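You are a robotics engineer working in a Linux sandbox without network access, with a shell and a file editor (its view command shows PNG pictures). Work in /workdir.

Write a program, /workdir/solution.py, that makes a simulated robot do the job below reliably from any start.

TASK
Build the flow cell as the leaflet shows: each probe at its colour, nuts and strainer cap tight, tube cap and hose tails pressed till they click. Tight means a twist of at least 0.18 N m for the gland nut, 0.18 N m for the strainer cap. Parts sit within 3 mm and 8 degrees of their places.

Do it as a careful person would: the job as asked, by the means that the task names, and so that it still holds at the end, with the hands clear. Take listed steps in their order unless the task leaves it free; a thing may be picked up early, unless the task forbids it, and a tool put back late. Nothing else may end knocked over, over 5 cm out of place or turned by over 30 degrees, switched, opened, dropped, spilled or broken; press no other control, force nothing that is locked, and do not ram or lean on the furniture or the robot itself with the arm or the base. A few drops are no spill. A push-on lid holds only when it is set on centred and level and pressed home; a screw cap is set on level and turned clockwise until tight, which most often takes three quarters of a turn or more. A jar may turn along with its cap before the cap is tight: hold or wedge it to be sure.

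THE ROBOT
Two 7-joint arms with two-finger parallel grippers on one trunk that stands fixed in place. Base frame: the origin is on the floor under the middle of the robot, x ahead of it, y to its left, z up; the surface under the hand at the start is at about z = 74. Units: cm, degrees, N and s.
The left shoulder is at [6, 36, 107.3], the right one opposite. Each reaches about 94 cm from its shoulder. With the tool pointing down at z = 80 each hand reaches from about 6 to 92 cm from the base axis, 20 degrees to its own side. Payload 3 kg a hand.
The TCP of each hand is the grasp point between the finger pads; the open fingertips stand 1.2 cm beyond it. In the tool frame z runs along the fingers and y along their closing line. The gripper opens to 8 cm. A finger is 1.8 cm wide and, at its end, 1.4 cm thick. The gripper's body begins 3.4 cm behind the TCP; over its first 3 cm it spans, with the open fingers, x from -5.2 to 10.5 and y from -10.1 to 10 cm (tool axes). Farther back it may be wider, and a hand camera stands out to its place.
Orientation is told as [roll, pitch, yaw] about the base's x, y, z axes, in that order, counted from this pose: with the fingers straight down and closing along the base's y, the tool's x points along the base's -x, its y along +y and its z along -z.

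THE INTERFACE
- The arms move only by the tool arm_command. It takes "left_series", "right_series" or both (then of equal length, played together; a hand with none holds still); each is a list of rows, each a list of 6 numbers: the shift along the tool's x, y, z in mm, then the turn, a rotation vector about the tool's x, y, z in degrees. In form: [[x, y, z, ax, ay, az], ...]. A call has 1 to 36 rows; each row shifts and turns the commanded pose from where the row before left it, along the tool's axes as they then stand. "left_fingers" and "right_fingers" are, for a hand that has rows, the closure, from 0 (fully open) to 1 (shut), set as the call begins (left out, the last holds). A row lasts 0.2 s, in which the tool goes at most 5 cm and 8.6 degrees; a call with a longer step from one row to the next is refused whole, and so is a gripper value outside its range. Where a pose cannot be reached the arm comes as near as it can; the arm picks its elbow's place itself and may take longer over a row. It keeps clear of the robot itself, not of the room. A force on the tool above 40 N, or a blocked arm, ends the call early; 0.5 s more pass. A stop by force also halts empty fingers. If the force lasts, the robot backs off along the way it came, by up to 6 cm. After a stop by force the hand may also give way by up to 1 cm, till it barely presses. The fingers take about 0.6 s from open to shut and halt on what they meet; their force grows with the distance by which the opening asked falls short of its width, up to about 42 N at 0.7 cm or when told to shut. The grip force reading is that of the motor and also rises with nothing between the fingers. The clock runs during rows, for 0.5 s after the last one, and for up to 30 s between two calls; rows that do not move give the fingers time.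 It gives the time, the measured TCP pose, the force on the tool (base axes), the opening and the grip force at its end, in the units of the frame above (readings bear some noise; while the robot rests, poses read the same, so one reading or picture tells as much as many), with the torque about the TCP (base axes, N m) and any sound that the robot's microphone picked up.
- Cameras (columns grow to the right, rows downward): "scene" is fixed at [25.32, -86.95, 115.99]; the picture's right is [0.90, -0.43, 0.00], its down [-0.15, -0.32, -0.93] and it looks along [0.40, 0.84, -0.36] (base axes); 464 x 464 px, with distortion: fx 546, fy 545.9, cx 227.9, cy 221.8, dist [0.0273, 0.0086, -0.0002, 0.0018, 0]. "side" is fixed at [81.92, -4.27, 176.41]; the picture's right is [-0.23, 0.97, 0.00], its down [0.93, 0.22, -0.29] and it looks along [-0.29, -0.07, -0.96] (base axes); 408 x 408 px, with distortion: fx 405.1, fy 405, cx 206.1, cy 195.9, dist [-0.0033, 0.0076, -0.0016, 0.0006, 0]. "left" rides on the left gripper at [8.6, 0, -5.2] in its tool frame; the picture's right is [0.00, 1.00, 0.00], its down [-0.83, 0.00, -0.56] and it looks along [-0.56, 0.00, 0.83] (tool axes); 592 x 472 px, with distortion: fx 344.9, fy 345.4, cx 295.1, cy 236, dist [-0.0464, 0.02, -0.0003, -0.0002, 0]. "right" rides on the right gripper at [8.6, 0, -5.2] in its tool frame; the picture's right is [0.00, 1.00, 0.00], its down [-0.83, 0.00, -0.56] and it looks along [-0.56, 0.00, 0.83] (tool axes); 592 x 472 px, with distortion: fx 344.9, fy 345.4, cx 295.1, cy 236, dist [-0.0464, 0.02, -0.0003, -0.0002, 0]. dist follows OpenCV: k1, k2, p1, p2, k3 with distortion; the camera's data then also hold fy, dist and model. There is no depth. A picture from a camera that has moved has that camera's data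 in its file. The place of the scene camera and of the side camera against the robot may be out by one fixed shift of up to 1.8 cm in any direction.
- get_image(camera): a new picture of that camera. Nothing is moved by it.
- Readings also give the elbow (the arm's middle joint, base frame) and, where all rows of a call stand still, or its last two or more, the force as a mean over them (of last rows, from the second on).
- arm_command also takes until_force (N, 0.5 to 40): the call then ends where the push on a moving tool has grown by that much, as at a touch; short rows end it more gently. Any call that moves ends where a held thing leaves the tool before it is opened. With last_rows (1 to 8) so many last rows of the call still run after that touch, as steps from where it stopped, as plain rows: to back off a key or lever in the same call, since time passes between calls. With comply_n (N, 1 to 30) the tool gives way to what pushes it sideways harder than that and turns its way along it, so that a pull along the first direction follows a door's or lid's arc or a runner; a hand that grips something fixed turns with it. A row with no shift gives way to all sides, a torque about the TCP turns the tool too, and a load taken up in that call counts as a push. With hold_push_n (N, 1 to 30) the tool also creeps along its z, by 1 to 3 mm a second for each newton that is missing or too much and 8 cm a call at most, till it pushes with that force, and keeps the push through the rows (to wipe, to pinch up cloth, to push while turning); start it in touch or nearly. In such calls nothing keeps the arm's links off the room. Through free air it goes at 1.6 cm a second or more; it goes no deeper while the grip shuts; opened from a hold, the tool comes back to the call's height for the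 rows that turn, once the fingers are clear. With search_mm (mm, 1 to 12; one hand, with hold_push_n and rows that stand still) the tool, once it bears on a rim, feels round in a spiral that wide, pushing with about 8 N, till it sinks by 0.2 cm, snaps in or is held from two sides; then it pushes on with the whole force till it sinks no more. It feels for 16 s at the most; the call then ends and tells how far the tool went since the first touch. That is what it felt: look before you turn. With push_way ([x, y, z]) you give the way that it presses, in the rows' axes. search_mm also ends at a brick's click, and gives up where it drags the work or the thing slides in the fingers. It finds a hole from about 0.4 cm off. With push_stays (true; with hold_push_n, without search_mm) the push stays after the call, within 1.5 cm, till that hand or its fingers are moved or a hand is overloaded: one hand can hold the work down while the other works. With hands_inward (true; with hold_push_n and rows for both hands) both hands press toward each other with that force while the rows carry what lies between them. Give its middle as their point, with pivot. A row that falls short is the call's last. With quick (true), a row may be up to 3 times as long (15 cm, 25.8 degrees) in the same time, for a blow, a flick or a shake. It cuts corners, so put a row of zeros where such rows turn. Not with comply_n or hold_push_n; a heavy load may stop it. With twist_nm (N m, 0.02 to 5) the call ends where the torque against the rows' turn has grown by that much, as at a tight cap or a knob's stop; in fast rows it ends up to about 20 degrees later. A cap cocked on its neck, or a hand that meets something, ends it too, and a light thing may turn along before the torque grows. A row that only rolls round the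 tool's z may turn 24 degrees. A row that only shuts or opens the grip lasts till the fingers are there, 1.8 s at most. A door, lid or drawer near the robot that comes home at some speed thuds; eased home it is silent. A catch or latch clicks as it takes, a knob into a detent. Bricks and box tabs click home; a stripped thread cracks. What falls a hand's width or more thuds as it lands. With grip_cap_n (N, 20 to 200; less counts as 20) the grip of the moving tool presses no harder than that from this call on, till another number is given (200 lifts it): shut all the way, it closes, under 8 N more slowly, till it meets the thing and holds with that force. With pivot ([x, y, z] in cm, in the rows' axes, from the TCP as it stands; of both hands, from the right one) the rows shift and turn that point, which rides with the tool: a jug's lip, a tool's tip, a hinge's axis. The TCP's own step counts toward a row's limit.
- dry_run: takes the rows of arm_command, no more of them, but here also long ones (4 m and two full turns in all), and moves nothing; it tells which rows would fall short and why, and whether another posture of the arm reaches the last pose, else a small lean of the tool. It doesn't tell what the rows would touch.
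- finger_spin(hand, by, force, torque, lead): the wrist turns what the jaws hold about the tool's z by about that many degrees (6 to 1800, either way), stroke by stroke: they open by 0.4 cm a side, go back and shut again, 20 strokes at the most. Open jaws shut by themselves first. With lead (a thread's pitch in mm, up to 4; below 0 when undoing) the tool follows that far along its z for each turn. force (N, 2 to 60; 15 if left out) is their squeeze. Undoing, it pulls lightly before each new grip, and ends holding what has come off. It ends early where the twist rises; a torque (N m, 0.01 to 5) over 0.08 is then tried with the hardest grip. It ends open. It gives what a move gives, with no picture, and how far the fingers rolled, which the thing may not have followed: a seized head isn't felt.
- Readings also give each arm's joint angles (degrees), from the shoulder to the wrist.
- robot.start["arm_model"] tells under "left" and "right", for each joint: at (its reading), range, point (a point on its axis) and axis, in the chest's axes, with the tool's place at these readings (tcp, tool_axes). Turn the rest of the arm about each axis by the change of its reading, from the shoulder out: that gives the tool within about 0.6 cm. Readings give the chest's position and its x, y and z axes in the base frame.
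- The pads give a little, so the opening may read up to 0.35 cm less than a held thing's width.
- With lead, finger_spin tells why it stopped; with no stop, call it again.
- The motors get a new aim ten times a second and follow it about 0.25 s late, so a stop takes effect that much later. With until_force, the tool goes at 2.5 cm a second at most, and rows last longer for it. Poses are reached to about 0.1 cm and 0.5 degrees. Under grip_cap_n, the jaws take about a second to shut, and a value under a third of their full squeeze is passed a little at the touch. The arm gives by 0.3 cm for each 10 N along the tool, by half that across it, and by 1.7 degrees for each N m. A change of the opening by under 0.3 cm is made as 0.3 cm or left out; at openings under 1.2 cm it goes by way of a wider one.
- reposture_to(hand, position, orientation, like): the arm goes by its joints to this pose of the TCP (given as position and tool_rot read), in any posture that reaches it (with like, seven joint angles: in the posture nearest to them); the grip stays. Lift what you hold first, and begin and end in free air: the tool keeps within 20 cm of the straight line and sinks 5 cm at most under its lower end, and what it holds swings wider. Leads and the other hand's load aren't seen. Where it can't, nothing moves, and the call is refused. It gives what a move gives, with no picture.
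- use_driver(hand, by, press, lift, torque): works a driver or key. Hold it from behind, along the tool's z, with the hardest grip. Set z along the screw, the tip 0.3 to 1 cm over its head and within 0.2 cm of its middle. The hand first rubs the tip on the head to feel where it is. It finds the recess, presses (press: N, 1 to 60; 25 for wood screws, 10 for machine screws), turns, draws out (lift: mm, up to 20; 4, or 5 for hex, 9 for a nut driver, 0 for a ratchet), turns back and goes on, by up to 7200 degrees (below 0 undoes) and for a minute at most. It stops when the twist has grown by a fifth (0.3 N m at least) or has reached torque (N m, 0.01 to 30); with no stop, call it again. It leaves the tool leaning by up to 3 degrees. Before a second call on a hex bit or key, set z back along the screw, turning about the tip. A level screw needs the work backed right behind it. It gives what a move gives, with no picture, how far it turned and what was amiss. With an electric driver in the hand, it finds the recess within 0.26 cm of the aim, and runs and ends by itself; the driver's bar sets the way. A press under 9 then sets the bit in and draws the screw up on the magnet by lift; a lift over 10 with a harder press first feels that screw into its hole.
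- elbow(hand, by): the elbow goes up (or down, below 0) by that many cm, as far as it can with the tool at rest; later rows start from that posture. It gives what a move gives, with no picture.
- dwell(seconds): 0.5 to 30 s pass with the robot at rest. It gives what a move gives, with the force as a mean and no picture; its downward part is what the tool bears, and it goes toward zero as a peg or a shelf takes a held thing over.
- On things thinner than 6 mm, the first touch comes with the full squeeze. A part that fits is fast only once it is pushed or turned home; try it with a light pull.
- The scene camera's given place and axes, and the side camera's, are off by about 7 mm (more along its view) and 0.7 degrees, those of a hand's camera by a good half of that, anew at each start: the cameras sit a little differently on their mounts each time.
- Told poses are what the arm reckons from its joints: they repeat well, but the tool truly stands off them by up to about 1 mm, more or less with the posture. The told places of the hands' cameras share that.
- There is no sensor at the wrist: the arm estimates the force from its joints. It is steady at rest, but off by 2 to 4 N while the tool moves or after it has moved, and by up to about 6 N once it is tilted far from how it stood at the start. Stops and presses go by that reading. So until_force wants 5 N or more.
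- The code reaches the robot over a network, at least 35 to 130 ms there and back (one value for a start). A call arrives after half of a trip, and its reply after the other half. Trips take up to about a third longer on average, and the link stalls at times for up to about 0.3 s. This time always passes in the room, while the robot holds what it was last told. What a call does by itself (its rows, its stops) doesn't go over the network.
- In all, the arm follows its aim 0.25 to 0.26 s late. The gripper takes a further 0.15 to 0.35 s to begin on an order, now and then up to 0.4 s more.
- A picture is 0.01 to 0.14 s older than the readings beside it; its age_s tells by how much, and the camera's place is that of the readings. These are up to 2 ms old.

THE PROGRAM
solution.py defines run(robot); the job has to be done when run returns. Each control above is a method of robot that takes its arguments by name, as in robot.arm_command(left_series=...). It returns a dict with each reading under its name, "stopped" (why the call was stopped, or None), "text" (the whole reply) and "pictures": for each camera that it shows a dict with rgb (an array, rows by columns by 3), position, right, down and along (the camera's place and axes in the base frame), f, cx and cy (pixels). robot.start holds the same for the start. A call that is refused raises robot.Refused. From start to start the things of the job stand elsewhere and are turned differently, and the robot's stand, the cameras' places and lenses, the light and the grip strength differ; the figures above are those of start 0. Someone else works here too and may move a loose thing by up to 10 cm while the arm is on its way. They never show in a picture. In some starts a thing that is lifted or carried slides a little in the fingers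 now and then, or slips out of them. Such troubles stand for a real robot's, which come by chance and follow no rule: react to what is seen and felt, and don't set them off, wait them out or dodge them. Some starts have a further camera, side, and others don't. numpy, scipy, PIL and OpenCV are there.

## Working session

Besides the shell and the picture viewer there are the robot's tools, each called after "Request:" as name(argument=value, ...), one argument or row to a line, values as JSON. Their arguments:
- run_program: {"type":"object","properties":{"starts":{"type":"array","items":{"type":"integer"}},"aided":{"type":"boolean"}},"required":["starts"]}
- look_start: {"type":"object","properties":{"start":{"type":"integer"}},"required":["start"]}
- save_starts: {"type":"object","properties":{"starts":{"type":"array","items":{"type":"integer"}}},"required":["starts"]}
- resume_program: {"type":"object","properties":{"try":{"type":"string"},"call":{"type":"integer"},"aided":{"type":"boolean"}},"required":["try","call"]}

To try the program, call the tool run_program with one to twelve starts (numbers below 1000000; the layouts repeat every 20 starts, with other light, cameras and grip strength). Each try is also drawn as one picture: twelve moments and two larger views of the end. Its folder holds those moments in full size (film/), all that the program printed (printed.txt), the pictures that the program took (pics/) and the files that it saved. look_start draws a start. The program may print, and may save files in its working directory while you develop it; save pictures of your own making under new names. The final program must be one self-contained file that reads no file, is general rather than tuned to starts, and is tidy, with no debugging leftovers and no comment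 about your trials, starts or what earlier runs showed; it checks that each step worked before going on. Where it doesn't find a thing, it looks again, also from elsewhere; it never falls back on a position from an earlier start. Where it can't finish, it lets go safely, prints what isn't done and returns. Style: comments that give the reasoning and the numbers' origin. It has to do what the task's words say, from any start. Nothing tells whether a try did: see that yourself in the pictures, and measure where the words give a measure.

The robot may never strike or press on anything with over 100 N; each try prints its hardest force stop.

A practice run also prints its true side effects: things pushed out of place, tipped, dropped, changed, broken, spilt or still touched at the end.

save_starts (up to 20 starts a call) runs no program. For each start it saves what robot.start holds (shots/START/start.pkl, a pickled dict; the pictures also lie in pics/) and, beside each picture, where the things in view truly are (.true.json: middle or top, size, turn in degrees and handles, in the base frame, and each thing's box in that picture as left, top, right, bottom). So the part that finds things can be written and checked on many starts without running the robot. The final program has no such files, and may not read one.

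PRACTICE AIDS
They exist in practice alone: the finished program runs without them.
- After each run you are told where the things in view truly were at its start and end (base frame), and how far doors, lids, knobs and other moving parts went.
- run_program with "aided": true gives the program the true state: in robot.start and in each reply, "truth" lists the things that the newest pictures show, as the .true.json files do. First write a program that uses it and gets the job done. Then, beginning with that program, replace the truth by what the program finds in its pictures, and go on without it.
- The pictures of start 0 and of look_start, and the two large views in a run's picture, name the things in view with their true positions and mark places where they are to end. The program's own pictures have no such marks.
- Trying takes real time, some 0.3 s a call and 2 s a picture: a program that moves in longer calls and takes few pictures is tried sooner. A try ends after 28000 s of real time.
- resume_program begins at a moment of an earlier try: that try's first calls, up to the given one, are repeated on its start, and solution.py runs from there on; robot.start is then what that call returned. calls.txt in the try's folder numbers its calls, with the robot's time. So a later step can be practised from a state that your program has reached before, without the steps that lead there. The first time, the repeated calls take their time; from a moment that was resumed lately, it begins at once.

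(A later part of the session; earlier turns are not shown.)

```bash
cd /workdir; cat src/60_arm.py
```

```text
# ------------------------------------------------------------ hands and arms

CARRY = 87.3          # whatever travels stays above this: the finished cell is 86 high
GIVE = 0.015          # cm by which the arm yields sideways to a newton


@lru_cache(4096)
def tool_axes(yaw, lean):
    """The fingers always close along a level line. A positive lean raises the camera's side."""
    return turn(Z, yaw) @ turn(Y, lean) @ FINGERS_DOWN


def yaw_and_lean(tool):
    return np.degrees([np.arctan2(-tool[0, 1], tool[1, 1]), np.arctan2(tool[2, 0], -tool[2, 2])])


def overhang(lean):
    """How far the lowest corner of a finger (1.2 long, 1.8 wide) is below the TCP."""
    return 1.2 * np.cos(np.radians(lean)) + 0.9 * abs(np.sin(np.radians(lean)))


def shell(low, high, step):
    """Points on the faces of a box."""
    points = grid(*(spaced(a, b, step) for a, b in zip(low, high)))
    return points[((points == low) | (points == high)).any(1)]


def hand_body():
    """The hand without its fingers, in the tool frame; the housing thickens toward the wrist."""
    housing = shell((-2.1, -10.2, -10), (2.1, 10.2, -3.4), 1.05)
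    housing[:, 0] *= 1 + 0.08 * (-3.4 - housing[:, 2])
    wrist = [ring(z * Z, 4.6, 1, 1.5)[0] for z in spaced(-26, -10, 2)]
    return np.vstack([housing, *wrist,
                      shell((-5.2, -1.6, -8), (-2.7, 1.6, -4), 0.8),        # box opposite the camera
                      shell((7.5, -1.7, -8), (10.9, 1.7, -4.6), 0.85),      # camera
                      shell((2.5, -1.2, -9.5), (7.5, 1.2, -7.3), 1.2)])     # its strut


HAND_BODY = hand_body()
WRIST_BALL = 6.5 * unit(shell((-1, -1, -1), (1, 1, 1), 0.4))


@lru_cache(64)
def finger_points(gap):
    """A finger is 1.45 thick at its tip and 3 at its root."""
    finger = shell((-0.9, 0, -3.3), (0.9, 1.45, 1.2), 0.45)
    finger[:, 1] = gap / 2 + finger[:, 1] * (1 + 0.24 * (1.2 - finger[:, 2]))
    return np.vstack([finger, finger * (1, -1, 1)])


def endwise(held):
    """Whether the pads bear on a held part's ends; otherwise they bear on its sides."""
    return abs(held.axis[1]) > 0.7


def contact(held, margin=0.0):
    """The width of a held part between the pads, and the length along which they touch it."""
    if endwise(held):
        return held.kind.length, 2 * held.kind.drums[0][2]
    heights = np.arange(0.025, held.kind.length, 0.05)
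    x, _, z = (held.at(0) + heights[:, None] * held.axis).T
    heights = heights[(abs(x) < 0.9 + margin) & (z > -0.65 - margin) & (z < 1.2 + margin)]
    radii = np.array([max(radius for low, high, radius, _ in held.kind.drums if low <= height <= high)
                      for height in heights] + [0])
    return 2 * radii.max(), 0.05 * np.sum(radii[:-1] == radii.max())


def viewpoint(point, distance, yaw, lean):
    """The tool pose that has a point at this distance, a little above the picture's middle."""
    axes = tool_axes(yaw, lean)
    return frame(point - axes @ moved(TOLD_MOUNT, distance * unit((0, -0.1, 1))), axes)


class Arm:
    """One arm: its readings, its motions and its camera."""

    def __init__(self, robot, name, readings):
        self.robot, self.name, self.side, self.readings = robot, name, SIDE[name], readings
        self.shoulder = np.array([6, 36 * self.side, 107.3])
        self.home = frame((54, 54 * self.side, 101), tool_axes(0, 0))
        self.home_joints = self.read("joint angles")
        self.mount = TOLD_MOUNT
        self.offset = np.zeros(3)    # makes both arms agree on where the block is
        self.bias = np.zeros(3)      # of the position reading against the camera's exact place
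        self.aim = self.pose         # the commanded pose, to which all rows are added
        self.held = None             # the part in the fingers, in the tool frame
        self.held_gap = 0.0
        self.heard = ""
        self.mishaps = []            # poses in which something went wrong

    def read(self, what):
        return np.array(self.readings[f"{self.name}_{what}"], float)

    @property
    def pose(self):
        axes = Rotation.from_euler("xyz", self.read("tool_rot"), degrees=True).as_matrix() @ FINGERS_DOWN
        return frame(self.read("position") - self.bias + self.offset, axes)

    @property
    def gap(self):
        return float(self.read("finger_gap"))

    @property
    def parked(self):
        return norm((self.aim - self.home)[:3, 3]) < 2

    def posture(self, tool):
        """With the elbow up: the wrist centre, its distance from the shoulder, its roll and its bend.

        From arm_model: upper arm 32.7, forearm 39.3; the wrist centre lies 20.7 behind the TCP
        and 8.8 to the side of the tool's axis from which the forearm comes.
        """
        pointing = tool[:3, 2]
        hub = wrist = tool[:3, 3] - 20.7 * pointing
        for _ in range(3):
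            span = norm(wrist - self.shoulder)
            line = (wrist - self.shoulder) / span
            droop = np.arccos(min(1, (39.3 ** 2 + span ** 2 - 32.7 ** 2) / (2 * 39.3 * span)))
            forearm = np.cos(droop) * line - np.sin(droop) * unit(Z - line[2] * line)
            out = unit(forearm - (forearm @ pointing) * pointing)
            wrist = hub - 8.8 * out
        roll = np.degrees(np.arctan2(-out @ tool[:3, 1], -out @ tool[:3, 0]))
        bend = angle_between(forearm, pointing) * np.sign(out[:2] @ line[:2])
        return wrist, norm(wrist - self.shoulder), wrapped(self.side * roll + 45) - 45, bend

    def strain(self, tool):
        """What a pose costs the arm; infinite if it, or the way down to it, is out of reach.

        The arm is straight at 72; joint 7 rolls from -209 to 119; a nearly straight wrist
        makes the joints whirl; and the other hand waits beyond y = 30. A pose like one
        that has failed costs more, so that the next attempt is made another way.
        """
        cost = 1.5 * sum(norm((tool - pose)[:2, 3]) < 3 and norm((tool - pose)[:3, :3]) < 0.8
                         for pose in self.mishaps)
        for pose in (tool, raised(tool, max(0, 95 - tool[2, 3]))):
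            _, span, roll, bend = self.posture(pose)
            if span > 70.7 or bend < 14 or not -195 < roll < 105 or self.side * pose[1, 3] < -30:
                return np.inf
            cost += max(0, span - 66) / 8 + max(0, 30 - bend) / 24 + abs(roll + 20) / 400
        return cost + 0.5 * self.parked

    def within_reach(self, tool):
        """The pose, drawn toward the shoulder as far as need be."""
        while self.posture(tool)[1] > 70.7:
            tool = shifted(tool, unit((self.shoulder - tool[:3, 3]) * (1, 1, 0)))
        return tool

    def unwrapped_yaw(self, tool):
        """The tool's yaw counted so that going from one to another keeps joint 7 in its range."""
        yaw = yaw_and_lean(tool)[0]
        about = bearing(tool[:3, 3] - self.shoulder) + self.side * self.posture(tool)[2]
        return about + wrapped(yaw - about)

    def send(self, rows, gap=None, **options):
        """Plays rows; returns why they were stopped, if they were."""
        if gap is not None:
            options[f"{self.name}_fingers"] = float(np.clip(1 - gap / 8, 0, 1))
        for first in range(0, len(rows), 36):
            series = np.array(rows[first:first + 36], float).tolist()
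            reply = self.robot.arm_command(**{f"{self.name}_series": series}, **options)
            self.readings.update(reply)
            self.heard += str(reply.get("heard", ""))
            stopped = reply["stopped"] or ("out of reach" if "out of reach" in reply["text"] else None)
            if stopped:
                self.aim = self.pose
                break
        if self.held and self.gap < self.held_gap - 0.45:
            name, self.held = self.held.kind.name, None
            raise Failed(f"the {name} slipped out of the {self.name} hand", near=self.aim[:3, 3])
        return stopped

    def follow(self, poses, step=4.6, still=0, **options):
        rows = []
        for pose in poses:
            shift = pose[:3, 3] - self.aim[:3, 3]
            spin = Rotation.from_matrix(self.aim[:3, :3].T @ pose[:3, :3]).as_rotvec(degrees=True)
            count = int(max(norm(shift) / step, norm(spin) / 8.5)) + 1
            rows += [[*(10 * shift / count @ self.aim[:3, :3] @ turn(spin, k / count)), *spin / count]
                     for k in range(count)]
            self.aim = pose
        return self.send(rows + [[0] * 6] * still, **options)

    def go(self, *poses, **options):
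        """A move through free air."""
        stopped = self.follow(poses, **options)
        if stopped == "out of reach":
            stopped = self.follow(poses[-1:], **options)
        if stopped:
            self.follow([], still=2)     # time for emptied fingers to shut, so that a slip shows
            raise Failed(f"the {self.name} hand was stopped on its way ({stopped})", near=self.aim[:3, 3])

    def lifted(self, tool, prisms):
        """The pose raised until the hand and its load are above all things and clear of the leaflet."""
        points = [HAND_BODY, finger_points(2.0)] + ([self.held.skin()] if self.held else [])
        points = moved(tool, np.vstack(points))
        rise = max(0, CARRY - points[:, 2].min())
        while room(points + rise * Z, (1.5, 1.0), prisms) < 1:
            rise += 1
        return raised(tool, rise)

    def travel(self, goal, prisms, **options):
        """Straight up, over, and straight down; a goal close by is approached directly."""
        ends = [(*self.lifted(pose, prisms)[:3, 3], self.unwrapped_yaw(pose), yaw_and_lean(pose)[1])
                for pose in (self.aim, goal)]
        change = np.subtract(*ends)
        if norm(goal[:2, 3] - self.aim[:2, 3]) > 2 or norm(change[3:]) > 12:
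            count = int(max(norm(change[:3]) / 4.2, norm(change[3:]) / 8.3)) + 2
            way = [self.lifted(frame(point[:3], tool_axes(*point[3:])), prisms)
                   for point in np.linspace(*ends, count)]
            way[1:-1] = [self.lifted(self.within_reach(pose), prisms) for pose in way[1:-1]]
            if way[0][2, 3] > self.aim[2, 3] + 0.3:
                self.go(way[0])
            if way[-1][2, 3] < goal[2, 3] + 0.3:
                return self.go(*way[1:-1], goal, **options)
            self.go(*way[1:], gap=options.get("gap"))
        return self.go(goal, **options)

    def park(self, prisms):
        if self.parked:
            return
        self.travel(self.home, prisms)
        # Leaning poses can leave the elbow far round; from there the reach would not be as reckoned.
        joints = self.read("joint angles")
        if abs(joints[0]) > 100 or abs(joints[2]) > 70:
            self.readings.update(self.robot.reposture_to(
                hand=self.name, position=self.home[:3, 3].tolist(), orientation=[0, 0, 0],
                like=self.home_joints.tolist()))
            self.aim = self.pose

    def look(self):
        """A picture. Its camera's place has no noise, so it also tells where the tool really is."""
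        picture = self.robot.get_image(camera=self.name)["pictures"][self.name]
        view = View(picture, self.mount, self.gap, self.offset)
        self.bias = self.bias + 0.3 * (self.pose - view.tool)[:3, 3]
        self.aim = view.tool
        return view

    def grip(self, held):
        """Shuts the fingers; the opening tells whether the part is between them."""
        width = contact(held)[0]
        self.follow([], still=1, gap=0, grip_cap_n=20 if held.kind in DELICATE else 200)
        if self.gap > width + 0.2:
            self.follow([], still=3)
        # The pads give by up to 0.35.
        if not width - 0.35 < self.gap < width + 0.2:
            message = f"the fingers shut to {self.gap:.1f} cm, but the {held.kind.name} is {width:.1f} wide"
            self.release(max(width, self.gap) + 0.7)
            raise Failed(message, near=self.aim[:3, 3])
        self.held, self.held_gap = held, self.gap

    def release(self, gap):
        self.held = None
        self.follow([], still=1, gap=gap)

    def lower(self, goal, step, force=8):
        """A guarded move; returns how far short of the goal a touch ended it."""
        self.follow([goal], step, until_force=force)
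        return norm((self.aim - goal)[:3, 3])

    def feel_in(self):
        """Lets a part that bears on a rim feel its way into the opening."""
        self.follow([], still=3, hold_push_n=10, search_mm=3, push_way=(-self.aim[2, :3]).tolist())
        self.aim = self.pose

    def press(self):
        """Pushes down, some 4 N more at each step, until it clicks or nears the 40 N limit.

        The arm bends outward under the load. That would jam the part, so each step also
        gives way to the sideways force.
        """
        unloaded = self.read("ft_force")
        for _ in range(16):
            force = self.read("ft_force") - unloaded
            if self.clicked or force[2] > 33:
                break
            if self.follow([shifted(self.aim, GIVE * force * (1, 1, 0) - 0.2 * Z)], still=1):
                break
        self.follow([self.pose], still=1)

    @property
    def clicked(self):
        return "snap" in self.heard or "click" in self.heard

    def roll(self, degrees, step=24, lead=0.0, **options):
        """Rolls the tool, clockwise if positive, and advances it by lead for each turn."""
        count = int(abs(degrees) / step) + 1
        advance = lead * degrees / 360
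        self.aim = self.aim @ frame(advance * Z, turn(Z, degrees))
        return self.send([[0, 0, 10 * advance / count, 0, 0, degrees / count]] * count, **options)
```

```bash
cd /workdir; cat src/70_plan.py
```

```text
# ---------------------------------------------------------------- planning

@dataclass(eq=False)
class Seat:
    """Where a part belongs. The heights are those of its foot."""
    kind: Kind
    port: object
    entry: float              # it meets the opening
    let_go: float             # it rests by itself
    home: float               # it is tight or has clicked
    sunk: float = -1.0        # so much of it is then hidden
    mate: "Seat" = None       # the part that it goes on or into
    finish: str = ""          # "turn" or "click"
    visited: bool = False     # a part was lowered here, and nobody has looked since
    felt: bool = False        # a part was felt to go in
    done: bool = False

    def __str__(self):
        port = f"probe port {self.port + 1}" if isinstance(self.port, int) else f"the {self.port} port"
        return f"the {self.kind.name} at {port}"

    def place(self, bench, height):
        """The point at this height on the line along which the part goes in."""
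        if mate := bench.fitted.get(self.mate):
            return mate.at((height - mate.at(0)[2]) / mate.axis[2])
        return np.append(moved(bench.block, PORTS[self.port][0])[:2], height)

    def expected(self, bench):
        return Part(self.kind, frame(self.place(bench, self.home)), sunk=self.sunk)


def leaflet_steps(colours):
    """The seats in the leaflet's order; colours are those of the three probe ports' labels."""
    seals = [Seat(SEAL, port, 79.8, 79.1, 79.1, 0.75) for port in range(3)]
    probes = [Seat(PROBES[colours[seal.port]], seal.port, 80.7, 76.45, 76.45, 4.25, seal) for seal in seals]
    probes.sort(key=lambda seat: KINDS.index(seat.kind))
    # A nut is let go 0.3 above its thread: any lower, and the palm would meet the probe.
    nuts = [Seat(NUT, probe.port, 85.35, 79.6, 78.9, mate=probe, finish="turn") for probe in probes]
    screen = Seat(SCREEN, "strainer", 79.6, 75.8, 75.8, 3.85)
    tube = Seat(TUBE, "sight", 78.78, 75.8, 75.8, 3.05)
    return [*seals, *probes, *nuts,
            screen, Seat(CAP, "strainer", 81.2, 78.93, 78.45, mate=screen, finish="turn"),
            tube, Seat(FLOAT, "sight", 85.4, 84.75, 78.4, mate=tube),
            Seat(LID, "sight", 85.4, 84.7, 84.45, mate=tube, finish="click"),
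            *(Seat(TAIL, port, 77.2, 76.15, 76.0, 1.2, finish="click") for port in ("in", "out"))]


@dataclass
class Move:
    """A pose in which a hand takes a part or lets it go; the cost includes what has to follow."""
    cost: float = np.inf
    arm: Arm = None
    tool: np.ndarray = None
    gap: float = 0.0          # how wide the fingers stand open there
    held: Part = None
    part: Part = None


# A plain grasp in free space costs about 1; each further step makes a mishap likelier.
HANDOVER, PUT_STANDING, PUT_LYING, PUT_INVERTED, PUT_ANYHOW = 7, 7, 20, 30, 45
YAWS = tuple(range(-180, 180, 15))
LEANS = (0, -12, 12, -24, 24)
# Low over the bench the camera (at -27) or the box opposite it (at 48) comes down to the fingertips.
LOW_LEANS = (-27, 48)
HAND_SPAN = 15     # things farther than this from a part are clear of the hand that takes it
MEETING = np.array([56, 0, 99])     # where the hands meet; their cameras then clear the cell


def cheapest(*moves):
    return min(moves, key=lambda move: move.cost, default=Move())


def crowding(clearance):
    return clearance ** -2 if clearance > 0.35 else np.inf


def best_pose(arm, tools, width, prisms, bound=np.inf, asides=(0,)):
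    """The cheapest of these poses for fingers that open round something of this width."""
    best = Move(bound)
    for cost, tool in sorted(((arm.strain(tool), tool) for tool in tools), key=lambda pair: pair[0]):
        if cost + 0.5 >= best.cost:
            break
        body = np.vstack([moved(tool, HAND_BODY), arm.posture(tool)[0] + WRIST_BALL])
        cost += crowding(room(body, (0.9, 0.35), prisms))
        # Something tall between the camera and the fingers spoils the pictures.
        sight = np.linspace(moved(tool, 1.2 * Z), moved(tool, TOLD_MOUNT[:3, 3]), 10)[3:] + 1.5 * Z
        cost += 1.5 * max(0, 1 - room(sight, (0.8, 0.8), prisms))
        for aside, spare in [(aside, 1.2) for aside in asides] + [(0, 0.7)]:
            if cost + 0.25 < best.cost:
                pose, gap = tool @ frame(aside * Y), round(width + spare, 1) if width else 0.0
                total = cost + crowding(room(moved(pose, finger_points(gap)), (0.3, 0.03), prisms))
                best = cheapest(best, Move(total, arm, pose, gap))
    return best if best.arm else Move()


def hold(kind, angle, height, depth):
    """A part in the tool frame that is upright when the hand leans by this angle.

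    At this height on it, its axis crosses the tool's, depth beyond the TCP.
    """
    axis = turn(Y, -angle) @ -Z
    return Part(kind, along(depth * Z - height * axis, axis))


def top_hold(kind, angle, tips):
    """A hold from above, with the fingers' lowest corner at this height on the part."""
    return hold(kind, angle, tips + overhang(angle) - 0.5 * np.cos(np.radians(angle)), 0.5)


def hold_angle(held):
    """The lean at which a held part is upright; one held by its ends counts as lying."""
    return 90.0 if endwise(held) else float(np.degrees(np.arctan2(held.axis[0], -held.axis[2])))


def hold_cost(held):
    """A short contact is unsure, and so is one with a collar just beside the pads."""
    width, touched = contact(held)
    return 0.3 / touched ** 2 if touched > 0.34 and contact(held, 0.2)[0] == width else np.inf


def both_ways(part):
    return (part, part.reversed()) if part.kind.alike else (part,)


def carrying(held, height, point, yaw, lean):
    """The tool pose that brings this height on a held part to a point."""
    axes = tool_axes(yaw, lean)
    return frame(point - axes @ held.at(height), axes)


def grasps(part, floor):
    """The ways of taking a part: (cost, hold, yaws, lean). A lift keeps the tips off low things."""
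    kind = part.kind

    def depth(height, lean, lift):
        centre = part.at(height)[2]
        tips = max(floor + 0.15, centre - 0.9) + lift
        return (tips + overhang(lean) - centre) / np.cos(np.radians(lean))

    for lift in (0, 0.35, 0.7):
        if not part.lying:
            for lean in (*LEANS, 36, LOW_LEANS[1]):
                held = (top_hold(kind, lean, kind.tips + lift) if part.upright
                        else top_hold(kind, lean, 0.6 * kind.length + lift).reversed())
                yield 2 * lift + abs(lean) / 20, held, YAWS, lean
            continue
        # A stubby part is best taken aslant, so that it can be stood up; any other crosswise.
        heights = (kind.length / 2 + spaced(0, 0.7, 0.35) if kind.stubby
                   else (kind.across, 1, kind.length - 1))
        for angle, height in product((*range(-138, -41, 12), 63, *range(78, 139, 12)), heights):
            lean = angle - np.sign(angle) * angle_between(part.axis, Z)
            if LOW_LEANS[0] - 4 < lean < LOW_LEANS[1] + 4:
                held = hold(kind, angle, height, depth(height, lean, lift))
                cost = 2 * lift + abs(lean) / 40 + (not kind.stubby and height != kind.across)
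                # Pads that meet it askew turn it square as they close.
                for askew in (0, -12, 12, -24, 24):
                    yield cost + abs(askew) / 4, held, [bearing(part.axis) + 180 * (angle > 0) + askew], lean
        # Where a wall leaves no room beside it, it can be moved by its ends.
        for lean, way, askew in product(LEANS, (Y, -Y), (0, -12, 12)) if kind.length < 6 and lift < 0.5 else ():
            held = Part(kind, along(depth(kind.length / 2, lean, lift) * Z - kind.length / 2 * way, way))
            yield 4 * lift + abs(lean) / 20 + abs(askew) / 4, held, [bearing(part.axis) - 90 * way[1] + askew], lean


def rests(held):
    """The ways of putting a held part down: (cost, lean, its tilt when it has come to rest).

    It may be let go tilted by 0.6 of the angle at which it would tip over the other way.
    """
    if endwise(held):
        return [(PUT_LYING, 0, 90)]
    kind, ways = held.kind, []
    tipping = np.degrees(np.arctan2(kind.drums[0][2], kind.length / 2))
    inverted = PUT_STANDING if kind.alike else PUT_INVERTED if kind.stubby else np.inf
    for tilt, cost in ((0, PUT_STANDING), (90, PUT_LYING), (-90, PUT_LYING), (180, inverted)):
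        exact = wrapped(hold_angle(held) - tilt)
        lean = float(np.clip(exact, *LOW_LEANS))
        limit = min(30, 0.6 * (90 - tipping if tilt % 180 else tipping))
        lowest = (held.skin() @ tool_axes(0, lean)[2]).min()
        if cost < np.inf and abs(exact - lean) <= limit and lowest < 0.5 - overhang(lean):
            ways.append((cost + 2 * abs(exact - lean) / limit, lean, tilt))
    return sorted(ways) or [(PUT_ANYHOW, 0, np.copysign(90, hold_angle(held)))]


def meeting_pose(arm, spread):
    """The hands meet in a V of this angle, cameras outside; under 87 degrees they would touch."""
    return frame(MEETING, tool_axes(-90 * arm.side, -spread / 2))


class Planner:
    """Finds the next move for a seat's part; with no seat, for a part that is only in the way."""

    def __init__(self, arms, bench, seat=None):
        self.arms, self.bench, self.seat, self.prisms = arms, bench, seat, bench.obstacles()
        self.onward_costs = {}

    def seating(self, arm, held, yaws=YAWS):
        """Into its seat; a part that is held too low is let go some way short of it."""
        seat, best = self.seat, Move()
        held = min(both_ways(held), key=lambda part: abs(hold_angle(part)))
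        lean = hold_angle(held)
        for short in (0, 0.2, 0.4, 0.6) if abs(lean) < 32 else ():
            cost = 6 * short + abs(lean) / 20
            foot = seat.place(self.bench, seat.let_go + short * (seat.entry - seat.let_go))
            if cost + 0.5 < best.cost:
                tools = [carrying(held, 0, foot, yaw, lean) for yaw in yaws]
                move = best_pose(arm, tools, contact(held)[0], self.prisms, best.cost - cost)
                best = cheapest(best, replace(move, cost=move.cost + cost, held=held))
        return best

    def taking(self, giver, held):
        """Over to the other hand, which takes the part by its top, clear of the giver's fingers."""
        taker, = (arm for arm in self.arms if arm is not giver)
        best = Move()
        for part, angle in product(both_ways(held), LEANS):
            spread = (-hold_angle(part) - angle) % 360
            if not 87 <= spread <= 185 or endwise(part):
                continue
            giving, taking = meeting_pose(giver, spread), meeting_pose(taker, spread)
            for lift in spaced(0, 1, 0.125):
                new = top_hold(held.kind, angle, held.kind.tips + lift)
                tool = carrying(new, 0, moved(giving, part.at(0)), *yaw_and_lean(taking))
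                fingers = moved(inverse(tool) @ giving, finger_points(2.0))
                if fingers[abs(fingers[:, 0]) < 1.3, 2].min(initial=9) > 1.2 + 0.3:
                    cost = HANDOVER + hold_cost(new)
                    if cost + 1 < best.cost:
                        cost += self.seating(taker, new).cost
                        best = cheapest(best, Move(cost, taker, tool, contact(new)[0] + 1.4, new, part))
                    break
        return best

    def onward_cost(self, arm, held):
        """The cost of going on from this hold, by whichever way."""
        key = arm, held.pose[:3, 2:].round(1).tobytes()
        if key not in self.onward_costs:
            self.onward_costs[key] = self.onward(arm, held).cost
        return self.onward_costs[key]

    def onward(self, arm, held):
        """The seating or the handover that comes next, or a move with no arm to put the part down."""
        best = Move(rests(held)[0][0] + 4)
        if self.seat:
            best = cheapest(best, self.seating(arm, held))
        if self.seat and best.cost > HANDOVER:
            best = cheapest(best, self.taking(arm, held))
        return best

    def fetching(self, parts, arms, yaws=None):
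        """The best grasp of any of these parts."""
        best = Move()
        for part in (way for part in parts for way in (both_ways(part) if part.lying else [part])):
            prisms = np.vstack([self.prisms, np.float32(part_prisms(part))])
            ways = sorted(grasps(part, self.bench.floor_at(part.middle)), key=lambda way: way[0])
            for (cost, held, free_yaws, lean), arm in product(ways, arms):
                cost += hold_cost(held)
                least = cost + (HANDOVER if part.lying else 1)
                if least + 0.5 >= best.cost:
                    continue
                height = (0.5 * Z - held.at(0)) @ held.axis
                tools = [carrying(held, height, part.at(height), yaw, lean)
                         for yaw in (yaws if yaws and not part.lying else free_yaws)]
                move = best_pose(arm, tools, contact(held)[0], prisms, best.cost - least, (0, -0.35, 0.35))
                if move.arm:
                    cost += move.cost + self.onward_cost(arm, held)
                    best = cheapest(best, replace(move, cost=cost, held=held, part=part))
        return best

    def blockers(self, parts):
        """The loose parts round these, which cannot be taken; first those whose going would help."""
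        def distance(other):
            return min(norm((other.middle - part.middle)[:2]) for part in parts)

        def cost_without(other):
            bench = replace(self.bench, loose=[part for part in self.bench.loose if part is not other])
            cost = Planner(self.arms, bench, self.seat).fetching(parts, self.arms).cost
            return min(cost, 2 * PUT_ANYHOW) + distance(other) - other.middle[2]

        return sorted((other for other in self.bench.loose if other not in parts and distance(other) < HAND_SPAN),
                      key=cost_without)

    def shut_in(self, seats):
        """The loose parts for later seats that could hardly be taken once this seat is filled."""
        fitted = {**self.bench.fitted, self.seat: self.seat.expected(self.bench)}
        for part in self.bench.loose:
            if part.kind is not self.seat.kind and norm((part.middle - fitted[self.seat].middle)[:2]) < HAND_SPAN:
                seat = next(seat for seat in seats if seat.kind is part.kind and not seat.done)
                later = Planner(self.arms, replace(self.bench, loose=[part], fitted=fitted), seat)
                if later.fetching([part], self.arms).cost > PUT_LYING + 4:
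                    yield part

    def free_spots(self, count):
        """Places on the table or in a tray that are far from everything, and from each other."""
        spots = grid(spaced(48, 72, 3), spaced(-45, 45, 3), [0])
        spots[:, 2] = [self.bench.floor_at(spot) for spot in spots]
        apart = np.where(self.prisms[:, -1] > spots[:, 2:] + 0.05, distances(spots, self.prisms), 10).min(1)
        scores = np.where((apart > 4) & (spots[:, 2] <= TRAY_FLOOR), np.minimum(apart, 10), -np.inf)
        return spots[peaks(scores - abs(spots[:, 1]) / 15, spots, count, 14)]

    def setting_down(self, arm, held):
        """Onto the bench, so that the next grasp of it is a good one."""
        kind, best = held.kind, Move()
        for (_, lean, tilt), spot in product(rests(held), self.free_spots(5)):
            lowest = ((np.vstack([held.skin(), finger_points(2.0) + 0.1 * Z]) - held.middle)
                      @ tool_axes(0, lean)[2]).min()
            for yaws in np.split(np.array(YAWS), 4 if tilt % 180 else 1):
                tools = [carrying(held, kind.length / 2, spot - lowest * Z, yaw, lean) for yaw in yaws]
                move = best_pose(arm, tools, contact(held)[0], self.prisms, best.cost - 2)
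                if move.arm:
                    axis = (unit(held.carried(move.tool).axis * (1, 1, 0) + 1e-6 * X) if tilt % 180
                            else -Z if tilt and not kind.alike else Z)
                    middle = spot + (kind.radius if tilt % 180 else kind.length / 2) * Z
                    part = Part(kind, along(middle - kind.length / 2 * axis, axis))
                    ahead = min(self.fetching([part], self.arms).cost, 2 * PUT_INVERTED)
                    best = cheapest(best, replace(move, cost=move.cost + ahead, held=held, part=part))
        return best

    def turning(self, height):
        """The arm and the range of yaws for the longest free stroke round the seat's axis."""
        place, best = self.seat.place(self.bench, height), (0, None, 0, 0)
        for arm in self.arms:
            tools = sorted((frame(place, tool_axes(yaw, 0)) for yaw in range(-180, 180, 10)), key=arm.unwrapped_yaw)
            costs = [best_pose(arm, [tool], 2 * self.seat.kind.radius - 0.1, self.prisms).cost for tool in tools]
            for free, run in groupby(range(len(tools)), key=lambda k: costs[k] < 9):
                run = list(run)
                low, high = arm.unwrapped_yaw(tools[run[0]]), arm.unwrapped_yaw(tools[run[-1]])
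                worth = (high - low) / (4 + np.mean([costs[k] for k in run])) if free else 0
                best = max(best, (worth, arm, low, high), key=lambda entry: entry[0])
        return best[1:]

    def pressing(self):
        """Shut fingertips on top of the seat's part; a leaning hand touches with their lower edge."""
        top = self.seat.place(self.bench, self.bench.fitted[self.seat].at(self.seat.kind.length)[2] + 0.1)
        best = Move()
        for arm, lean in product(self.arms, LEANS):
            touch = np.array([-0.9 * np.sign(lean), 0, 1.2])
            tools = [frame(top - tool_axes(yaw, lean) @ touch, tool_axes(yaw, lean)) for yaw in YAWS]
            move = best_pose(arm, tools, 0, self.prisms, best.cost - abs(lean) / 8)
            best = cheapest(best, replace(move, cost=move.cost + abs(lean) / 8))
        return best

    def viewpoints(self, point, distance, count, leans):
        """An arm, and poses from which its camera sees a point from different sides."""
        def outlook(arm):
            tools = [viewpoint(point, distance, yaw, lean) for yaw in YAWS for lean in leans]
            costs = np.array([arm.strain(arm.lifted(tool, self.prisms)) for tool in tools])
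            sides = np.array([tool[:3, 1] for tool in tools])
            picked = peaks(-costs, sides, count, 1.2)     # a chord of 1.2 is some 75 degrees
            return sum(costs[picked]) + 10 * (count - len(picked)), arm, [tools[k] for k in picked]

        _, arm, tools = min(map(outlook, self.arms), key=lambda entry: entry[0])
        return arm, [arm.lifted(tool, self.prisms) for tool in sorted(tools, key=arm.unwrapped_yaw)]
```

```bash
cd /workdir; cat src/80_job.py
```

```text
# ------------------------------------------------------------------ the job

# Each arm's first pictures: the place (for the left arm), the distance, the yaw and the lean.
SURVEY = (((62, 42), 36, 0, 12), ((64, 36), 32, -75, 15), ((62, 20), 36, 0, 12), ((70, 2), 38, -15, 0))
# Its pictures of the block: the distance, the yaw, the lean and the fingers' opening.
CALIBRATION = ((26, 0, 10, 8), (24, -90, 10, 4), (20, -45, 5, 2))
# Where a lost part is looked for; the pictures of neighbouring places overlap.
SEARCH = grid((50, 70), (-50, -25, 0, 25, 50), [TABLE])
# The TCP's height for turning: the tips are on the nut, and the palm is 0.3 above the probes.
TURNING = 82.25
PITCH = 0.15


class Lost(Exception):
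    """Something that the job needs is nowhere to be seen."""


class Job:
    """Each step is chosen from what is known then, so after a mishap the work simply goes on from there."""

    def __init__(self, robot):
        readings = dict(robot.start)
        self.robot, self.arms = robot, [Arm(robot, name, readings) for name in SIDE]
        self.arm = self.arms[0]      # the one at work; the other is parked
        self.bench, self.seats = Bench(), []
        self.doubts = []             # places where something may have moved
        self.misses = []             # parts that were not found or not caught where they were seen
        self.shifts = Counter()      # how often parts were moved out of the way for each seat
        self.block_moved = False

    def planner(self, seat=None):
        return Planner(self.arms, self.bench, seat)

    def use(self, arm):
        for other in self.arms:
            if other is not arm:
                other.park(self.bench.obstacles())
        self.arm = arm
        return arm

    def reach(self, arm, tool, **options):
        """Brings a hand to a pose, and lets it settle there."""
        self.use(arm).travel(tool, self.bench.obstacles(), still=2, **options)

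    def look_from(self, arm, tool, **options):
        self.reach(arm, tool, **options)
        return arm.look()

    def looks_at(self, place, distance, count, leans=(12,)):
        arm, tools = self.planner().viewpoints(place, distance, count, leans)
        for tool in tools:
            view = self.look_from(arm, tool)
            yield view.without([arm.held.carried(view.tool)] if arm.held else [])

    # ............................................................. looking

    def survey(self, swivel):
        """Finds everything and calibrates both cameras; another swivel gives other viewpoints."""
        bench, wide, close, fits = self.bench, {}, {}, {}

        def look(arm, place, distance, yaw, lean, gap=8):
            tool = arm.within_reach(viewpoint(place, distance, arm.side * (yaw - swivel), lean))
            return self.look_from(arm, arm.lifted(tool, bench.obstacles()), gap=gap)

        for arm in self.arms:
            wide[arm] = [look(arm, (x, arm.side * y, TABLE + 1), *how) for (x, y), *how in SURVEY]
        middle = [view for arm in self.arms for view in wide[arm][2:]]
        bench.leaflet = flat(*find_leaflet(middle).values)
        guess = find_block(middle).values
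        for arm in reversed(self.arms):
            close[arm] = [look(arm, (*guess[:2], BAR[1][2]), *how) for how in CALIBRATION]
            mount, fit = calibrate(close[arm], guess)
            if fit.share < 0.75:
                mount, fit = calibrate(close[arm], find_block(close[arm]).values)
            if fit.share < 0.65:
                raise Failed(f"the {arm.name} camera finds only {fit.share:.0%} of the block's edges")
            arm.mount, fits[arm] = mount, fit
        blocks = np.array([flat(*fit.values[:4]) for fit in fits.values()])
        agreed = blocks[:, :3, 3].mean(0) * (1, 1, 0)
        bench.block = flat(*agreed[:2], bearing(blocks[:, :3, 0].mean(0)))
        for arm, block in zip(fits, blocks):
            change = agreed - block[:3, 3]
            arm.offset, arm.aim = arm.offset + change, shifted(arm.aim, change)
            for view in wide[arm] + close[arm]:
                view.tool = shifted(view.tool, change)
                view.set_mount(arm.mount)
        bench.leaflet = flat(*find_leaflet(middle).values)
        bench.trays = {arm.name: flat(*find_tray(wide[arm][:3], arm.name).values) for arm in self.arms}
        self.seats = leaflet_steps(label_colours(close[self.arm], bench.block))
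        self.take_stock([view for views in wide.values() for view in views])

    def missing(self):
        """The parts that are still needed and whose place is not known."""
        known = self.bench.loose + [arm.held for arm in self.arms if arm.held]
        return (Counter(seat.kind for seat in self.seats if seat not in self.bench.fitted)
                - Counter(part.kind for part in known))

    def times_missed(self, part):
        return sum(miss.kind is part.kind and norm(miss.middle - part.middle) < 0.7 for miss in self.misses)

    def take_stock(self, views):
        """Brings the list of loose parts up to date, as far as these pictures show them."""
        before, doubtful = self.bench.loose, []
        loose = self.bench.loose = []
        for part in before:
            near = showing(views, part.middle)
            again = relocate(near, part) if len(near) > 1 else part
            (loose if again else doubtful).append(again or part)
        # What was missed three times is something else that looks like a part.
        lookalikes = [part for part in self.misses if self.times_missed(part) > 2]
        for on_block in (False, True):
            loose += find_parts(views, self.missing(), self.bench, loose + lookalikes, on_block)
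        # A part that shows neither here nor elsewhere may merely be hidden.
        for part in doubtful:
            if self.missing()[part.kind]:
                loose.append(part)

    def review(self, place):
        place = np.clip(place, (44, -58, TABLE + 1), (74, 58, TABLE + 1))
        self.take_stock(list(self.looks_at(place, 28, 3)))

    def search(self, kinds):
        """Looks all over the bench, from near the hand outward, until no part of these kinds is missing."""
        for place in sorted(SEARCH, key=lambda place: norm(place - self.arm.aim[:3, 3])):
            if not any(self.missing()[kind] for kind in kinds):
                return
            self.review(place)

    def find_block_again(self):
        views = list(self.looks_at(self.bench.block[:3, 3] + TABLE * Z, 36, 2))
        fit = find_block(views)
        if fit.share < 0.45:
            raise Failed("the block is not to be seen")
        self.bench.move_block(flat(*fit.values))
        self.block_moved = False

    def register(self, view, seat):
        """Measures the seat in the very picture that guides the hand, so that the camera's errors cancel."""
        bench = self.bench
        block, fit = refit_block([view.without(bench.fitted.values())], bench.block, PORTS[seat.port][0])
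        if fit.share < 0.4:
            self.block_moved = True
            raise Failed(f"only {fit.share:.0%} of the block's edges are where they were")
        bench.move_block(block)

    def inspect(self, seat):
        """Looks whether the part that was let go at a seat is in it."""
        kind, bench = seat.kind, self.bench
        middle = seat.expected(bench).middle
        if kind is FLOAT:
            # It shows only from straight above, through the tube's mouth.
            views, depth = self.looks_at(middle, 19, 2, (28.5,)), 0
        else:
            views, depth = self.looks_at(middle, 19, 2), seat.entry - seat.home
            if norm((self.arm.aim[:3, 3] - middle)[:2]) < 3:
                views = chain([self.arm.look()], views)
        part = None
        for view in views:
            self.register(view, seat)
            part = find_in_port([view], seat.expected(bench), depth) or part
            # The task allows 0.3; a thread or a catch takes a part in from somewhat higher.
            limit = seat.let_go + 0.4 if seat.finish else seat.home + 0.3
            if part and (kind is FLOAT or part.at(0)[2] < limit):
                bench.fitted[seat], seat.visited, seat.done = part, False, not seat.finish
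                return
        seat.visited = False
        if part:
            bench.loose.append(part)
            raise Failed(f"it stands {part.at(0)[2] - seat.home:.1f} cm too high")
        raise Failed("it is not to be seen in its place", near=middle)

    # ............................................................ handling

    def choose_and_fetch(self, seat):
        """Takes up a part for the seat, or first one that is in the way or about to be shut in."""
        planner = self.planner(seat)
        parts = [part for part in self.bench.loose if part.kind is seat.kind]
        move = planner.fetching(parts, self.arms)
        if self.shifts[seat] < 4:
            for other in planner.shut_in(self.seats) if move.arm else planner.blockers(parts):
                aside = self.planner().fetching([other], self.arms)
                if aside.arm:
                    self.shifts[seat] += 1
                    return self.fetch(aside, None)
        if not move.arm:
            raise Failed(f"there is no room to take the {seat.kind.name}", near=parts[0].middle)
        self.fetch(move, seat)

    def fetch(self, move, seat):
        arm, seen, bench = move.arm, move.part, self.bench
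        yaw = yaw_and_lean(move.tool)[0]
        views = []
        if seen.lying:
            # Seen along its length alone, its slope cannot be told.
            side = min((arm.lifted(viewpoint(seen.middle, 18, yaw + way, 12), bench.obstacles())
                        for way in (-70, 70)), key=arm.strain)
            views += [self.look_from(arm, side)] if arm.strain(side) < np.inf else []
        views.append(self.look_from(arm, raised(move.tool, 5), gap=move.gap))
        # A part that was found again just where the close look had missed it is believed.
        part = relocate(views, seen) or (seen if self.times_missed(seen) else None)
        bench.forget(seen)
        if part is None:
            self.misses.append(seen)
            raise Failed(f"the {seen.kind.name} is no longer where it was", near=seen.middle)
        bench.loose.append(part)
        move = self.planner(seat).fetching([part], [arm], (yaw, yaw - 8, yaw + 8))
        if not move.arm:
            raise Failed(f"the {part.kind.name} cannot be taken from this side")
        self.reach(arm, raised(move.tool, 3.5), gap=move.gap)
        bench.forget(part)
        try:
            if arm.lower(move.tool, 0.5, 10) > 0.35:
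                raise Failed(f"the hand met something on its way down to the {part.kind.name}")
            off = moved(inverse(arm.pose), move.tool[:3, 3])
            arm.grip(move.held.carried(frame(off * (1, 0, 1))))
        except Failed as trouble:
            self.misses.append(part)
            raise Failed(str(trouble), near=part.middle) from None
        arm.go(raised(arm.aim, 2.5), arm.lifted(raised(arm.aim, 2.5), bench.obstacles()), step=2.5)

    def deliver(self, arm, seat):
        """Takes the part in a hand one step on: into its seat, to the other hand, or onto the bench."""
        arm.go(arm.lifted(arm.aim, self.bench.obstacles()), still=1)
        arm.held = refit_held(arm.look(), arm.held)
        move = self.planner(seat if arm.held.kind is seat.kind else None).onward(arm, arm.held)
        if move.arm is arm:
            self.insert(move, seat)
        elif move.arm:
            self.hand_over(arm, move)
        else:
            self.put_down(arm)

    def put_down(self, arm):
        seat = next(seat for seat in self.seats if seat.kind is arm.held.kind and not seat.done)
        move = self.planner(seat).setting_down(arm, arm.held)
        if not move.arm:
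            raise Failed(f"there is no room to put the {arm.held.kind.name} down")
        self.reach(arm, raised(move.tool, 2))
        arm.lower(raised(move.tool, -0.4), 0.2, 6)
        arm.release(move.gap)
        self.bench.loose.append(move.part)
        arm.go(raised(arm.aim, 3), step=1.5)

    def hand_over(self, giver, move):
        taker, new = move.arm, move.held
        yaw, lean = yaw_and_lean(move.tool)
        view = self.look_from(giver, meeting_pose(giver, -2 * lean))
        giver.held = refit_held(view, move.part)
        top = new.kind.length
        if norm(giver.held.at(top) - move.part.at(top)) > 0.35:
            return     # it has slid, so the handover is planned anew
        part = giver.held.carried(view.tool)

        def taking(back):
            return carrying(new, top, part.at(top), yaw, lean) @ frame(-back * Z)

        self.arm = taker
        taker.travel(taking(12), self.bench.obstacles(), gap=move.gap)
        try:
            taker.go(taking(3.5), step=2.5, still=2)
            # The taker's own camera measures the end that stands out of the giver's fingers.
            end = refit([taker.look()], replace(part, sunk=new.kind.tips - 0.3), (0.15, 0.15, 0.15, 2, 2), (8, 5, 3, 2), top)
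            part = replace(end, sunk=-1.0) if end.fit.share > 0.4 else part
            if taker.lower(taking(0), 0.4) > 0.3:
                raise Failed("the hands met too early")
            held = part.carried(inverse(taker.pose))
            taker.grip(held.placed(along(held.at(0) * (1, 0, 1), held.axis * (1, 0, 1))))
            giver.release(giver.gap + 1.5)
        finally:
            empty = taker if giver.held else giver
            empty.go(empty.aim @ frame(-9 * Z), step=2)
            self.arm = giver if giver.held else taker
        self.use(taker)

    def line_up(self, move, seat):
        """Brings a held part just over its opening, by sight; gives the move that is left."""
        arm, yaw = move.arm, yaw_and_lean(move.tool)[0]
        arm.held = move.held

        def over(rise):
            return shifted(move.tool, seat.place(self.bench, seat.entry + rise) - moved(move.tool, move.held.at(0)))

        for attempt, rise in enumerate((2.5, 0.45, 0.45, 0.45)):
            if attempt > 1:
                arm.go(over(1.2))     # the joints stick: a small step sideways alone is not followed
            view = self.look_from(arm, over(rise))
            arm.held = refit_held(view, arm.held)
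            view = view.without([arm.held.carried(view.tool)])
            self.register(view, seat)
            if seat.mate and attempt == 0:
                # A part in a port has some play, and it is its mouth that counts.
                mate = self.bench.fitted[seat.mate]
                mate = refit([view], mate, (0.06, 0.06, 0.05, 1, 1), (6, 4, 3, 2), mate.sunk)
                if mate.fit.share > 0.35:
                    self.bench.fitted[seat.mate] = mate
            move = self.planner(seat).seating(arm, arm.held, [yaw])
            if not move.arm:
                raise Failed("it has shifted in the fingers")
            miss = inverse(view.tool) @ over(rise)
            if attempt and norm((over(rise) - view.tool)[:2, 3]) < 0.07 and angle_between(miss[:3, 2], Z) < 1.5:
                break
        return move

    def insert(self, move, seat):
        move = self.line_up(move, seat)
        arm = move.arm
        seat.visited, arm.heard = True, ""
        # It aims 0.15 too deep, so that the part is felt to bear. A stop 0.3 early is a rim.
        for force in (8, 10, 13):
            if arm.lower(raised(move.tool, -0.15), 0.25, force) < 0.45:
                break
            # Feeling about would only drag a probe's seal along.
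            if seat.kind not in PROBES.values():
                arm.feel_in()
        else:
            seat.visited = False
            raise Failed(f"it sticks {(arm.aim - move.tool)[2, 3]:.1f} cm short of its seat")
        seat.felt = True
        if seat.finish == "click" and moved(move.tool, move.held.at(0))[2] < seat.let_go + 0.05:
            arm.press()
        arm.release(move.gap)
        if seat.finish == "click" and arm.clicked:
            self.bench.fitted[seat], seat.visited, seat.done = seat.expected(self.bench), False, True
        arm.go(raised(arm.aim, 5), step=2.5, still=1)

    def press_home(self, seat):
        """Presses a part that has not clicked yet with the shut fingertips."""
        move = self.planner(seat).pressing()
        if move.arm:
            arm = move.arm
            self.register(self.look_from(arm, raised(move.tool, 4), gap=0, grip_cap_n=20), seat)
            self.reach(arm, raised(move.tool, 1))
            arm.heard = ""
            arm.lower(raised(move.tool, -0.8), 0.2)
            arm.press()
            arm.go(raised(arm.aim, 4), step=2.5, still=1)
            seat.done = arm.clicked
        if not seat.done:
            raise Failed("it did not click")

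    def tighten(self, seat):
        """Turns a nut or cap clockwise, stroke by stroke, until two strokes in a row meet a firm twist.

        The stop is set to 0.5 N m, as the torque reading wanders by 0.2; that is well over the 0.18
        asked for. Fingers that slip before it still twist harder than 0.18, so the turning also
        ends after 1800 degrees: the thread is three turns long. The picture then has the last word.
        """
        arm, low, high = self.planner(seat).turning(TURNING)
        if not arm:
            raise Failed("there is no room to turn it")
        kind, bench = seat.kind, self.bench
        gap = 2 * kind.radius + 1.1

        def start(rise):
            return frame(replace(seat, mate=None).place(bench, TURNING + rise), tool_axes(high, 0))

        self.register(self.look_from(arm, start(4), gap=gap), seat)
        self.reach(arm, start(2))
        if arm.lower(start(0.15), 0.4, 10) > 0.35:
            raise Failed("the hand met something on its way down to it")
        turned = stops = 0
        while True:
            arm.grip(top_hold(kind, 0, kind.length - 0.8))
            try:
                before = arm.unwrapped_yaw(arm.pose)
                # The stop comes late in fast rows, so they slow down toward the thread's end.
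                stopped = arm.roll(high - low, 24 if turned < 500 and not stops else 12, PITCH, twist_nm=0.5)
                stroke = before - arm.unwrapped_yaw(arm.pose)
            finally:
                arm.release(gap)
            turned += stroke
            stops = (stops + 1 if stroke < 70 else 1) if stopped else 0
            if stops == 2 or turned > 1800:
                break
            arm.roll(-stroke)
            arm.go(start(0.15 if turned < 500 else 0.05), still=1)
        arm.go(raised(arm.aim, 5), step=2.5, still=2)
        view = arm.look()
        self.register(view, seat)
        part = find_in_port([view], seat.expected(bench), 1.0)
        if part is None or part.at(0)[2] > seat.home + 0.25:
            raise Failed(f"it is not seen to be down after {turned:.0f} degrees")
        bench.fitted[seat], seat.done = part, True

    # .......................................................... the sequence

    def advance(self, seat):
        """One step toward finishing a seat."""
        holders = [arm for arm in self.arms if arm.held]
        if self.block_moved:
            self.find_block_again()
        elif holders:
            self.deliver(self.use(holders[0]), seat)
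        elif seat in self.bench.fitted:
            try:
                (self.tighten if seat.finish == "turn" else self.press_home)(seat)
            finally:
                if not seat.done:
                    del self.bench.fitted[seat]
                    seat.visited = True
        elif seat.visited:
            self.inspect(seat)
        elif self.doubts:
            self.review(self.doubts.pop())
        elif any(part.kind is seat.kind for part in self.bench.loose):
            self.choose_and_fetch(seat)
        else:
            self.recover_lost(seat)

    def recover_lost(self, seat):
        count = self.missing()[seat.kind]
        self.search([seat.kind])
        if self.missing()[seat.kind] < count:
            return
        if seat.felt:
            print(f"{seat} was felt to go in and is nowhere else, but no picture confirms it.")
            self.bench.fitted[seat], seat.done = seat.expected(self.bench), not seat.finish
        elif self.misses:
            self.misses.clear()
        else:
            raise Lost(f"no {seat.kind.name} is to be seen on the bench")

    def attempt(self, what, step, *arguments):
        """Runs a step. If it fails, notes how and where, and gives False."""
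        try:
            step(*arguments)
            return True
        except (Failed, self.robot.Refused) as trouble:
            print(f"{what}: {trouble}")
            for arm in self.arms:
                arm.aim = arm.pose
            self.arm.mishaps.append(self.arm.aim)
            if getattr(trouble, "near", None) is not None:
                self.doubts.append(np.array(trouble.near))
            return False

    def build(self):
        if not any(self.attempt("Survey", self.survey, swivel) for swivel in (0, 15, 30)):
            raise Lost("the block is not to be seen clearly")
        # A part whose place is unknown could be knocked over.
        self.attempt("Search", self.search, KINDS)
        for seat in self.seats:
            for _ in range(45):     # a seat takes 3 to 5 steps, and a mishap as many again
                self.attempt(f"At {seat}", self.advance, seat)
                if seat.done:
                    break
            else:
                raise Lost(f"{seat} could not be finished")

    def stand_back(self):
        for arm in self.arms:
            for _ in range(3):
                if arm.held:
                    self.attempt("Letting go", self.put_down, arm)
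        for arm in sorted(self.arms, key=lambda arm: arm is not self.arm):
            self.attempt("Parking", arm.park, self.bench.obstacles())


def run(robot):
    job = Job(robot)
    try:
        job.build()
    except Lost as reason:
        print(f"Stopping: {reason}.")
    job.stand_back()
    undone = [str(seat) for seat in job.seats if not seat.done] if job.seats else ["everything"]
    print("Not done: " + "; ".join(undone) if undone else "The flow cell is built.")
```

```bash
cd /workdir; ls dev; cat dev/build.sh; cat dev/hook.py 2>/dev/null | head -120; ls runs/011_start63 | head -30
```

```text
__pycache__
blk2.pkl
build.sh
cal.pkl
cal7.pkl
data.py
e1.py
e2.py
e3.py
e4.py
e5.py
e6.py
e7.py
ed.py
fitblock.py
hook.py
hookskip.py
lg.sh
lib0.py
lib1.py
logs.py
mock.py
mont.py
parts20.pkl
parts30.pkl
prog.py
replay.py
short.sh
skip.py
t1.py
t10.py
t11.py
t12.py
t13.py
t14.py
t15.py
t16.py
t17.py
t18.py
t19.py
t2.py
t20.py
t21.py
t22.py
t23.py
t24.py
t3.py
t4.py
t5.py
t6.py
t7.py
t8.py
t9.py
trays.pkl
trays20.pkl
trays30.pkl
two.sh
vis0.py
#!/bin/bash
cd /workdir; cat src/*.py > solution.py; [ -n "$1" ] && cat dev/$1.py >> solution.py; python3 -m py_compile solution.py && wc -l solution.py


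# ---- dev hook (not part of the final program)
import pickle as _pk, traceback as _tb, time as _tm
np.set_printoptions(precision=2, suppress=True, linewidth=200)
_S = dict(n=0, t=0.0, job=None, truth=None)
def _log(*a):
    with open('log.txt', 'a') as f: print(f"{_S['n']:4d} {_S['t']:6.1f}", *a, file=f)
def _pp(p): return None if p is None else (p.kind.name, p.pose, p.sunk)
def _d(x):
    if isinstance(x, Part): return f"<{x.kind.name} {x.at(0)} ax{x.axis}" + (f" sh{x.fit.share:.2f}>" if x.fit else ">")
    if isinstance(x, Move): return f"[{x.cost:.1f} {x.arm.name} {x.tool[:3,3]} {yaw_and_lean(x.tool).round()} gap{x.gap:.1f}]" if x.arm else f"[{x.cost:.1f}]"
    if isinstance(x, Fit): return f"fit{x.values} sh{x.share:.2f}"
    if isinstance(x, Arm): return x.name
    if isinstance(x, (list, tuple)): return ' '.join(_d(y) for y in x)
    if isinstance(x, np.ndarray): return f"{x[:3,3]}" if x.shape == (4, 4) else str(x) if x.size < 5 else ''
    if isinstance(x, float): return f"{x:.2f}"
    return str(x) if isinstance(x, (Seat, int, str, type(None))) else ''
class _Proxy:
    def __init__(s, r): s._r = r; s.start = r.start; s.Refused = r.Refused
    def __getattr__(s, name):
        def call(**k):
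            o = getattr(s._r, name)(**k); _S['n'] += 1; _S['t'] = o.get('time_s', _S['t']); j = _S['job']
            if name == 'get_image':
                h = k['camera']; a = [a for a in j.arms if a.name == h][0]; b = j.bench
                _pk.dump(dict(pic={q: v for q, v in o['pictures'][h].items() if q != 'rgb'}, hand=h, gap=a.gap, mount=a.mount, offset=a.offset, held=_pp(a.held), truth=o.get('truth'),
                              block=b.block, leaflet=b.leaflet, trays=b.trays, loose=[_pp(p) for p in b.loose], fitted={j.seats.index(q): _pp(p) for q, p in b.fitted.items()}), open(f"look{_S['n']:04d}.pk", 'wb'))
                _log('  look', h, a.pose[:3, 3])
            elif name == 'arm_command':
                h = 'left' if 'left_series' in k else 'right'
                x = {q: v for q, v in k.items() if 'series' not in q and q != 'push_way'}
                _log('   ', h[0], len(k[h + '_series']), x or '', np.array(o[h + '_position']), np.array(o[h + '_tool_rot']), 'F', np.array(o[h + '_ft_force']), 'T', o[h + '_ft_torque'][2], 'g', o[h + '_finger_gap'], o[h + '_finger_force'], o.get('heard') or '', (o['stopped'] or '')[:110], 'OUT-OF-REACH' * ('out of reach' in o['text']))
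            else: _log('   ', name)
            return o
        return call
def _wrap(owner, name, before):
    f = owner[name] if isinstance(owner, dict) else getattr(owner, name)
    def g(*a, **k):
        if before: _log('>>', name, _d(a[1:]))
        try: r = f(*a, **k)
        except Failed as e:
            if before: _log('!!', name, e)
            raise
        if not before: _log('  =', name, _d(r))
        return r
    owner.__setitem__(name, g) if isinstance(owner, dict) else setattr(owner, name, g)
for _n in 'relocate refit_held refit_block find_in_port find_parts calibrate find_block find_tray find_leaflet label_colours'.split(): _wrap(globals(), _n, False)
for _n in 'survey review search inspect fetch put_down hand_over insert press_home tighten find_block_again'.split(): _wrap(Job, _n, True)
for _n in 'lower'.split(): _wrap(Arm, _n, False)
_init = Job.__init__
def _init2(s, r): _init(s, r); _S['job'] = s
Job.__init__ = _init2
_run = run
def run(robot):
    try: _run(_Proxy(robot))
    finally: print(f"sim {_S['t']:.0f}s calls {_S['n']} cpu {_tm.process_time():.0f}s")
calls.txt
film
film.png
log.txt
look0003.pk
look0005.pk
look0007.pk
look0009.pk
look0012.pk
look0014.pk
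look0016.pk
look0018.pk
look0020.pk
look0022.pk
look0024.pk
look0027.pk
look0029.pk
look0031.pk
look0034.pk
look0040.pk
look0043.pk
look0045.pk
look0051.pk
look0055.pk
look0061.pk
look0064.pk
look0066.pk
look0069.pk
look0072.pk
look0076.pk
```

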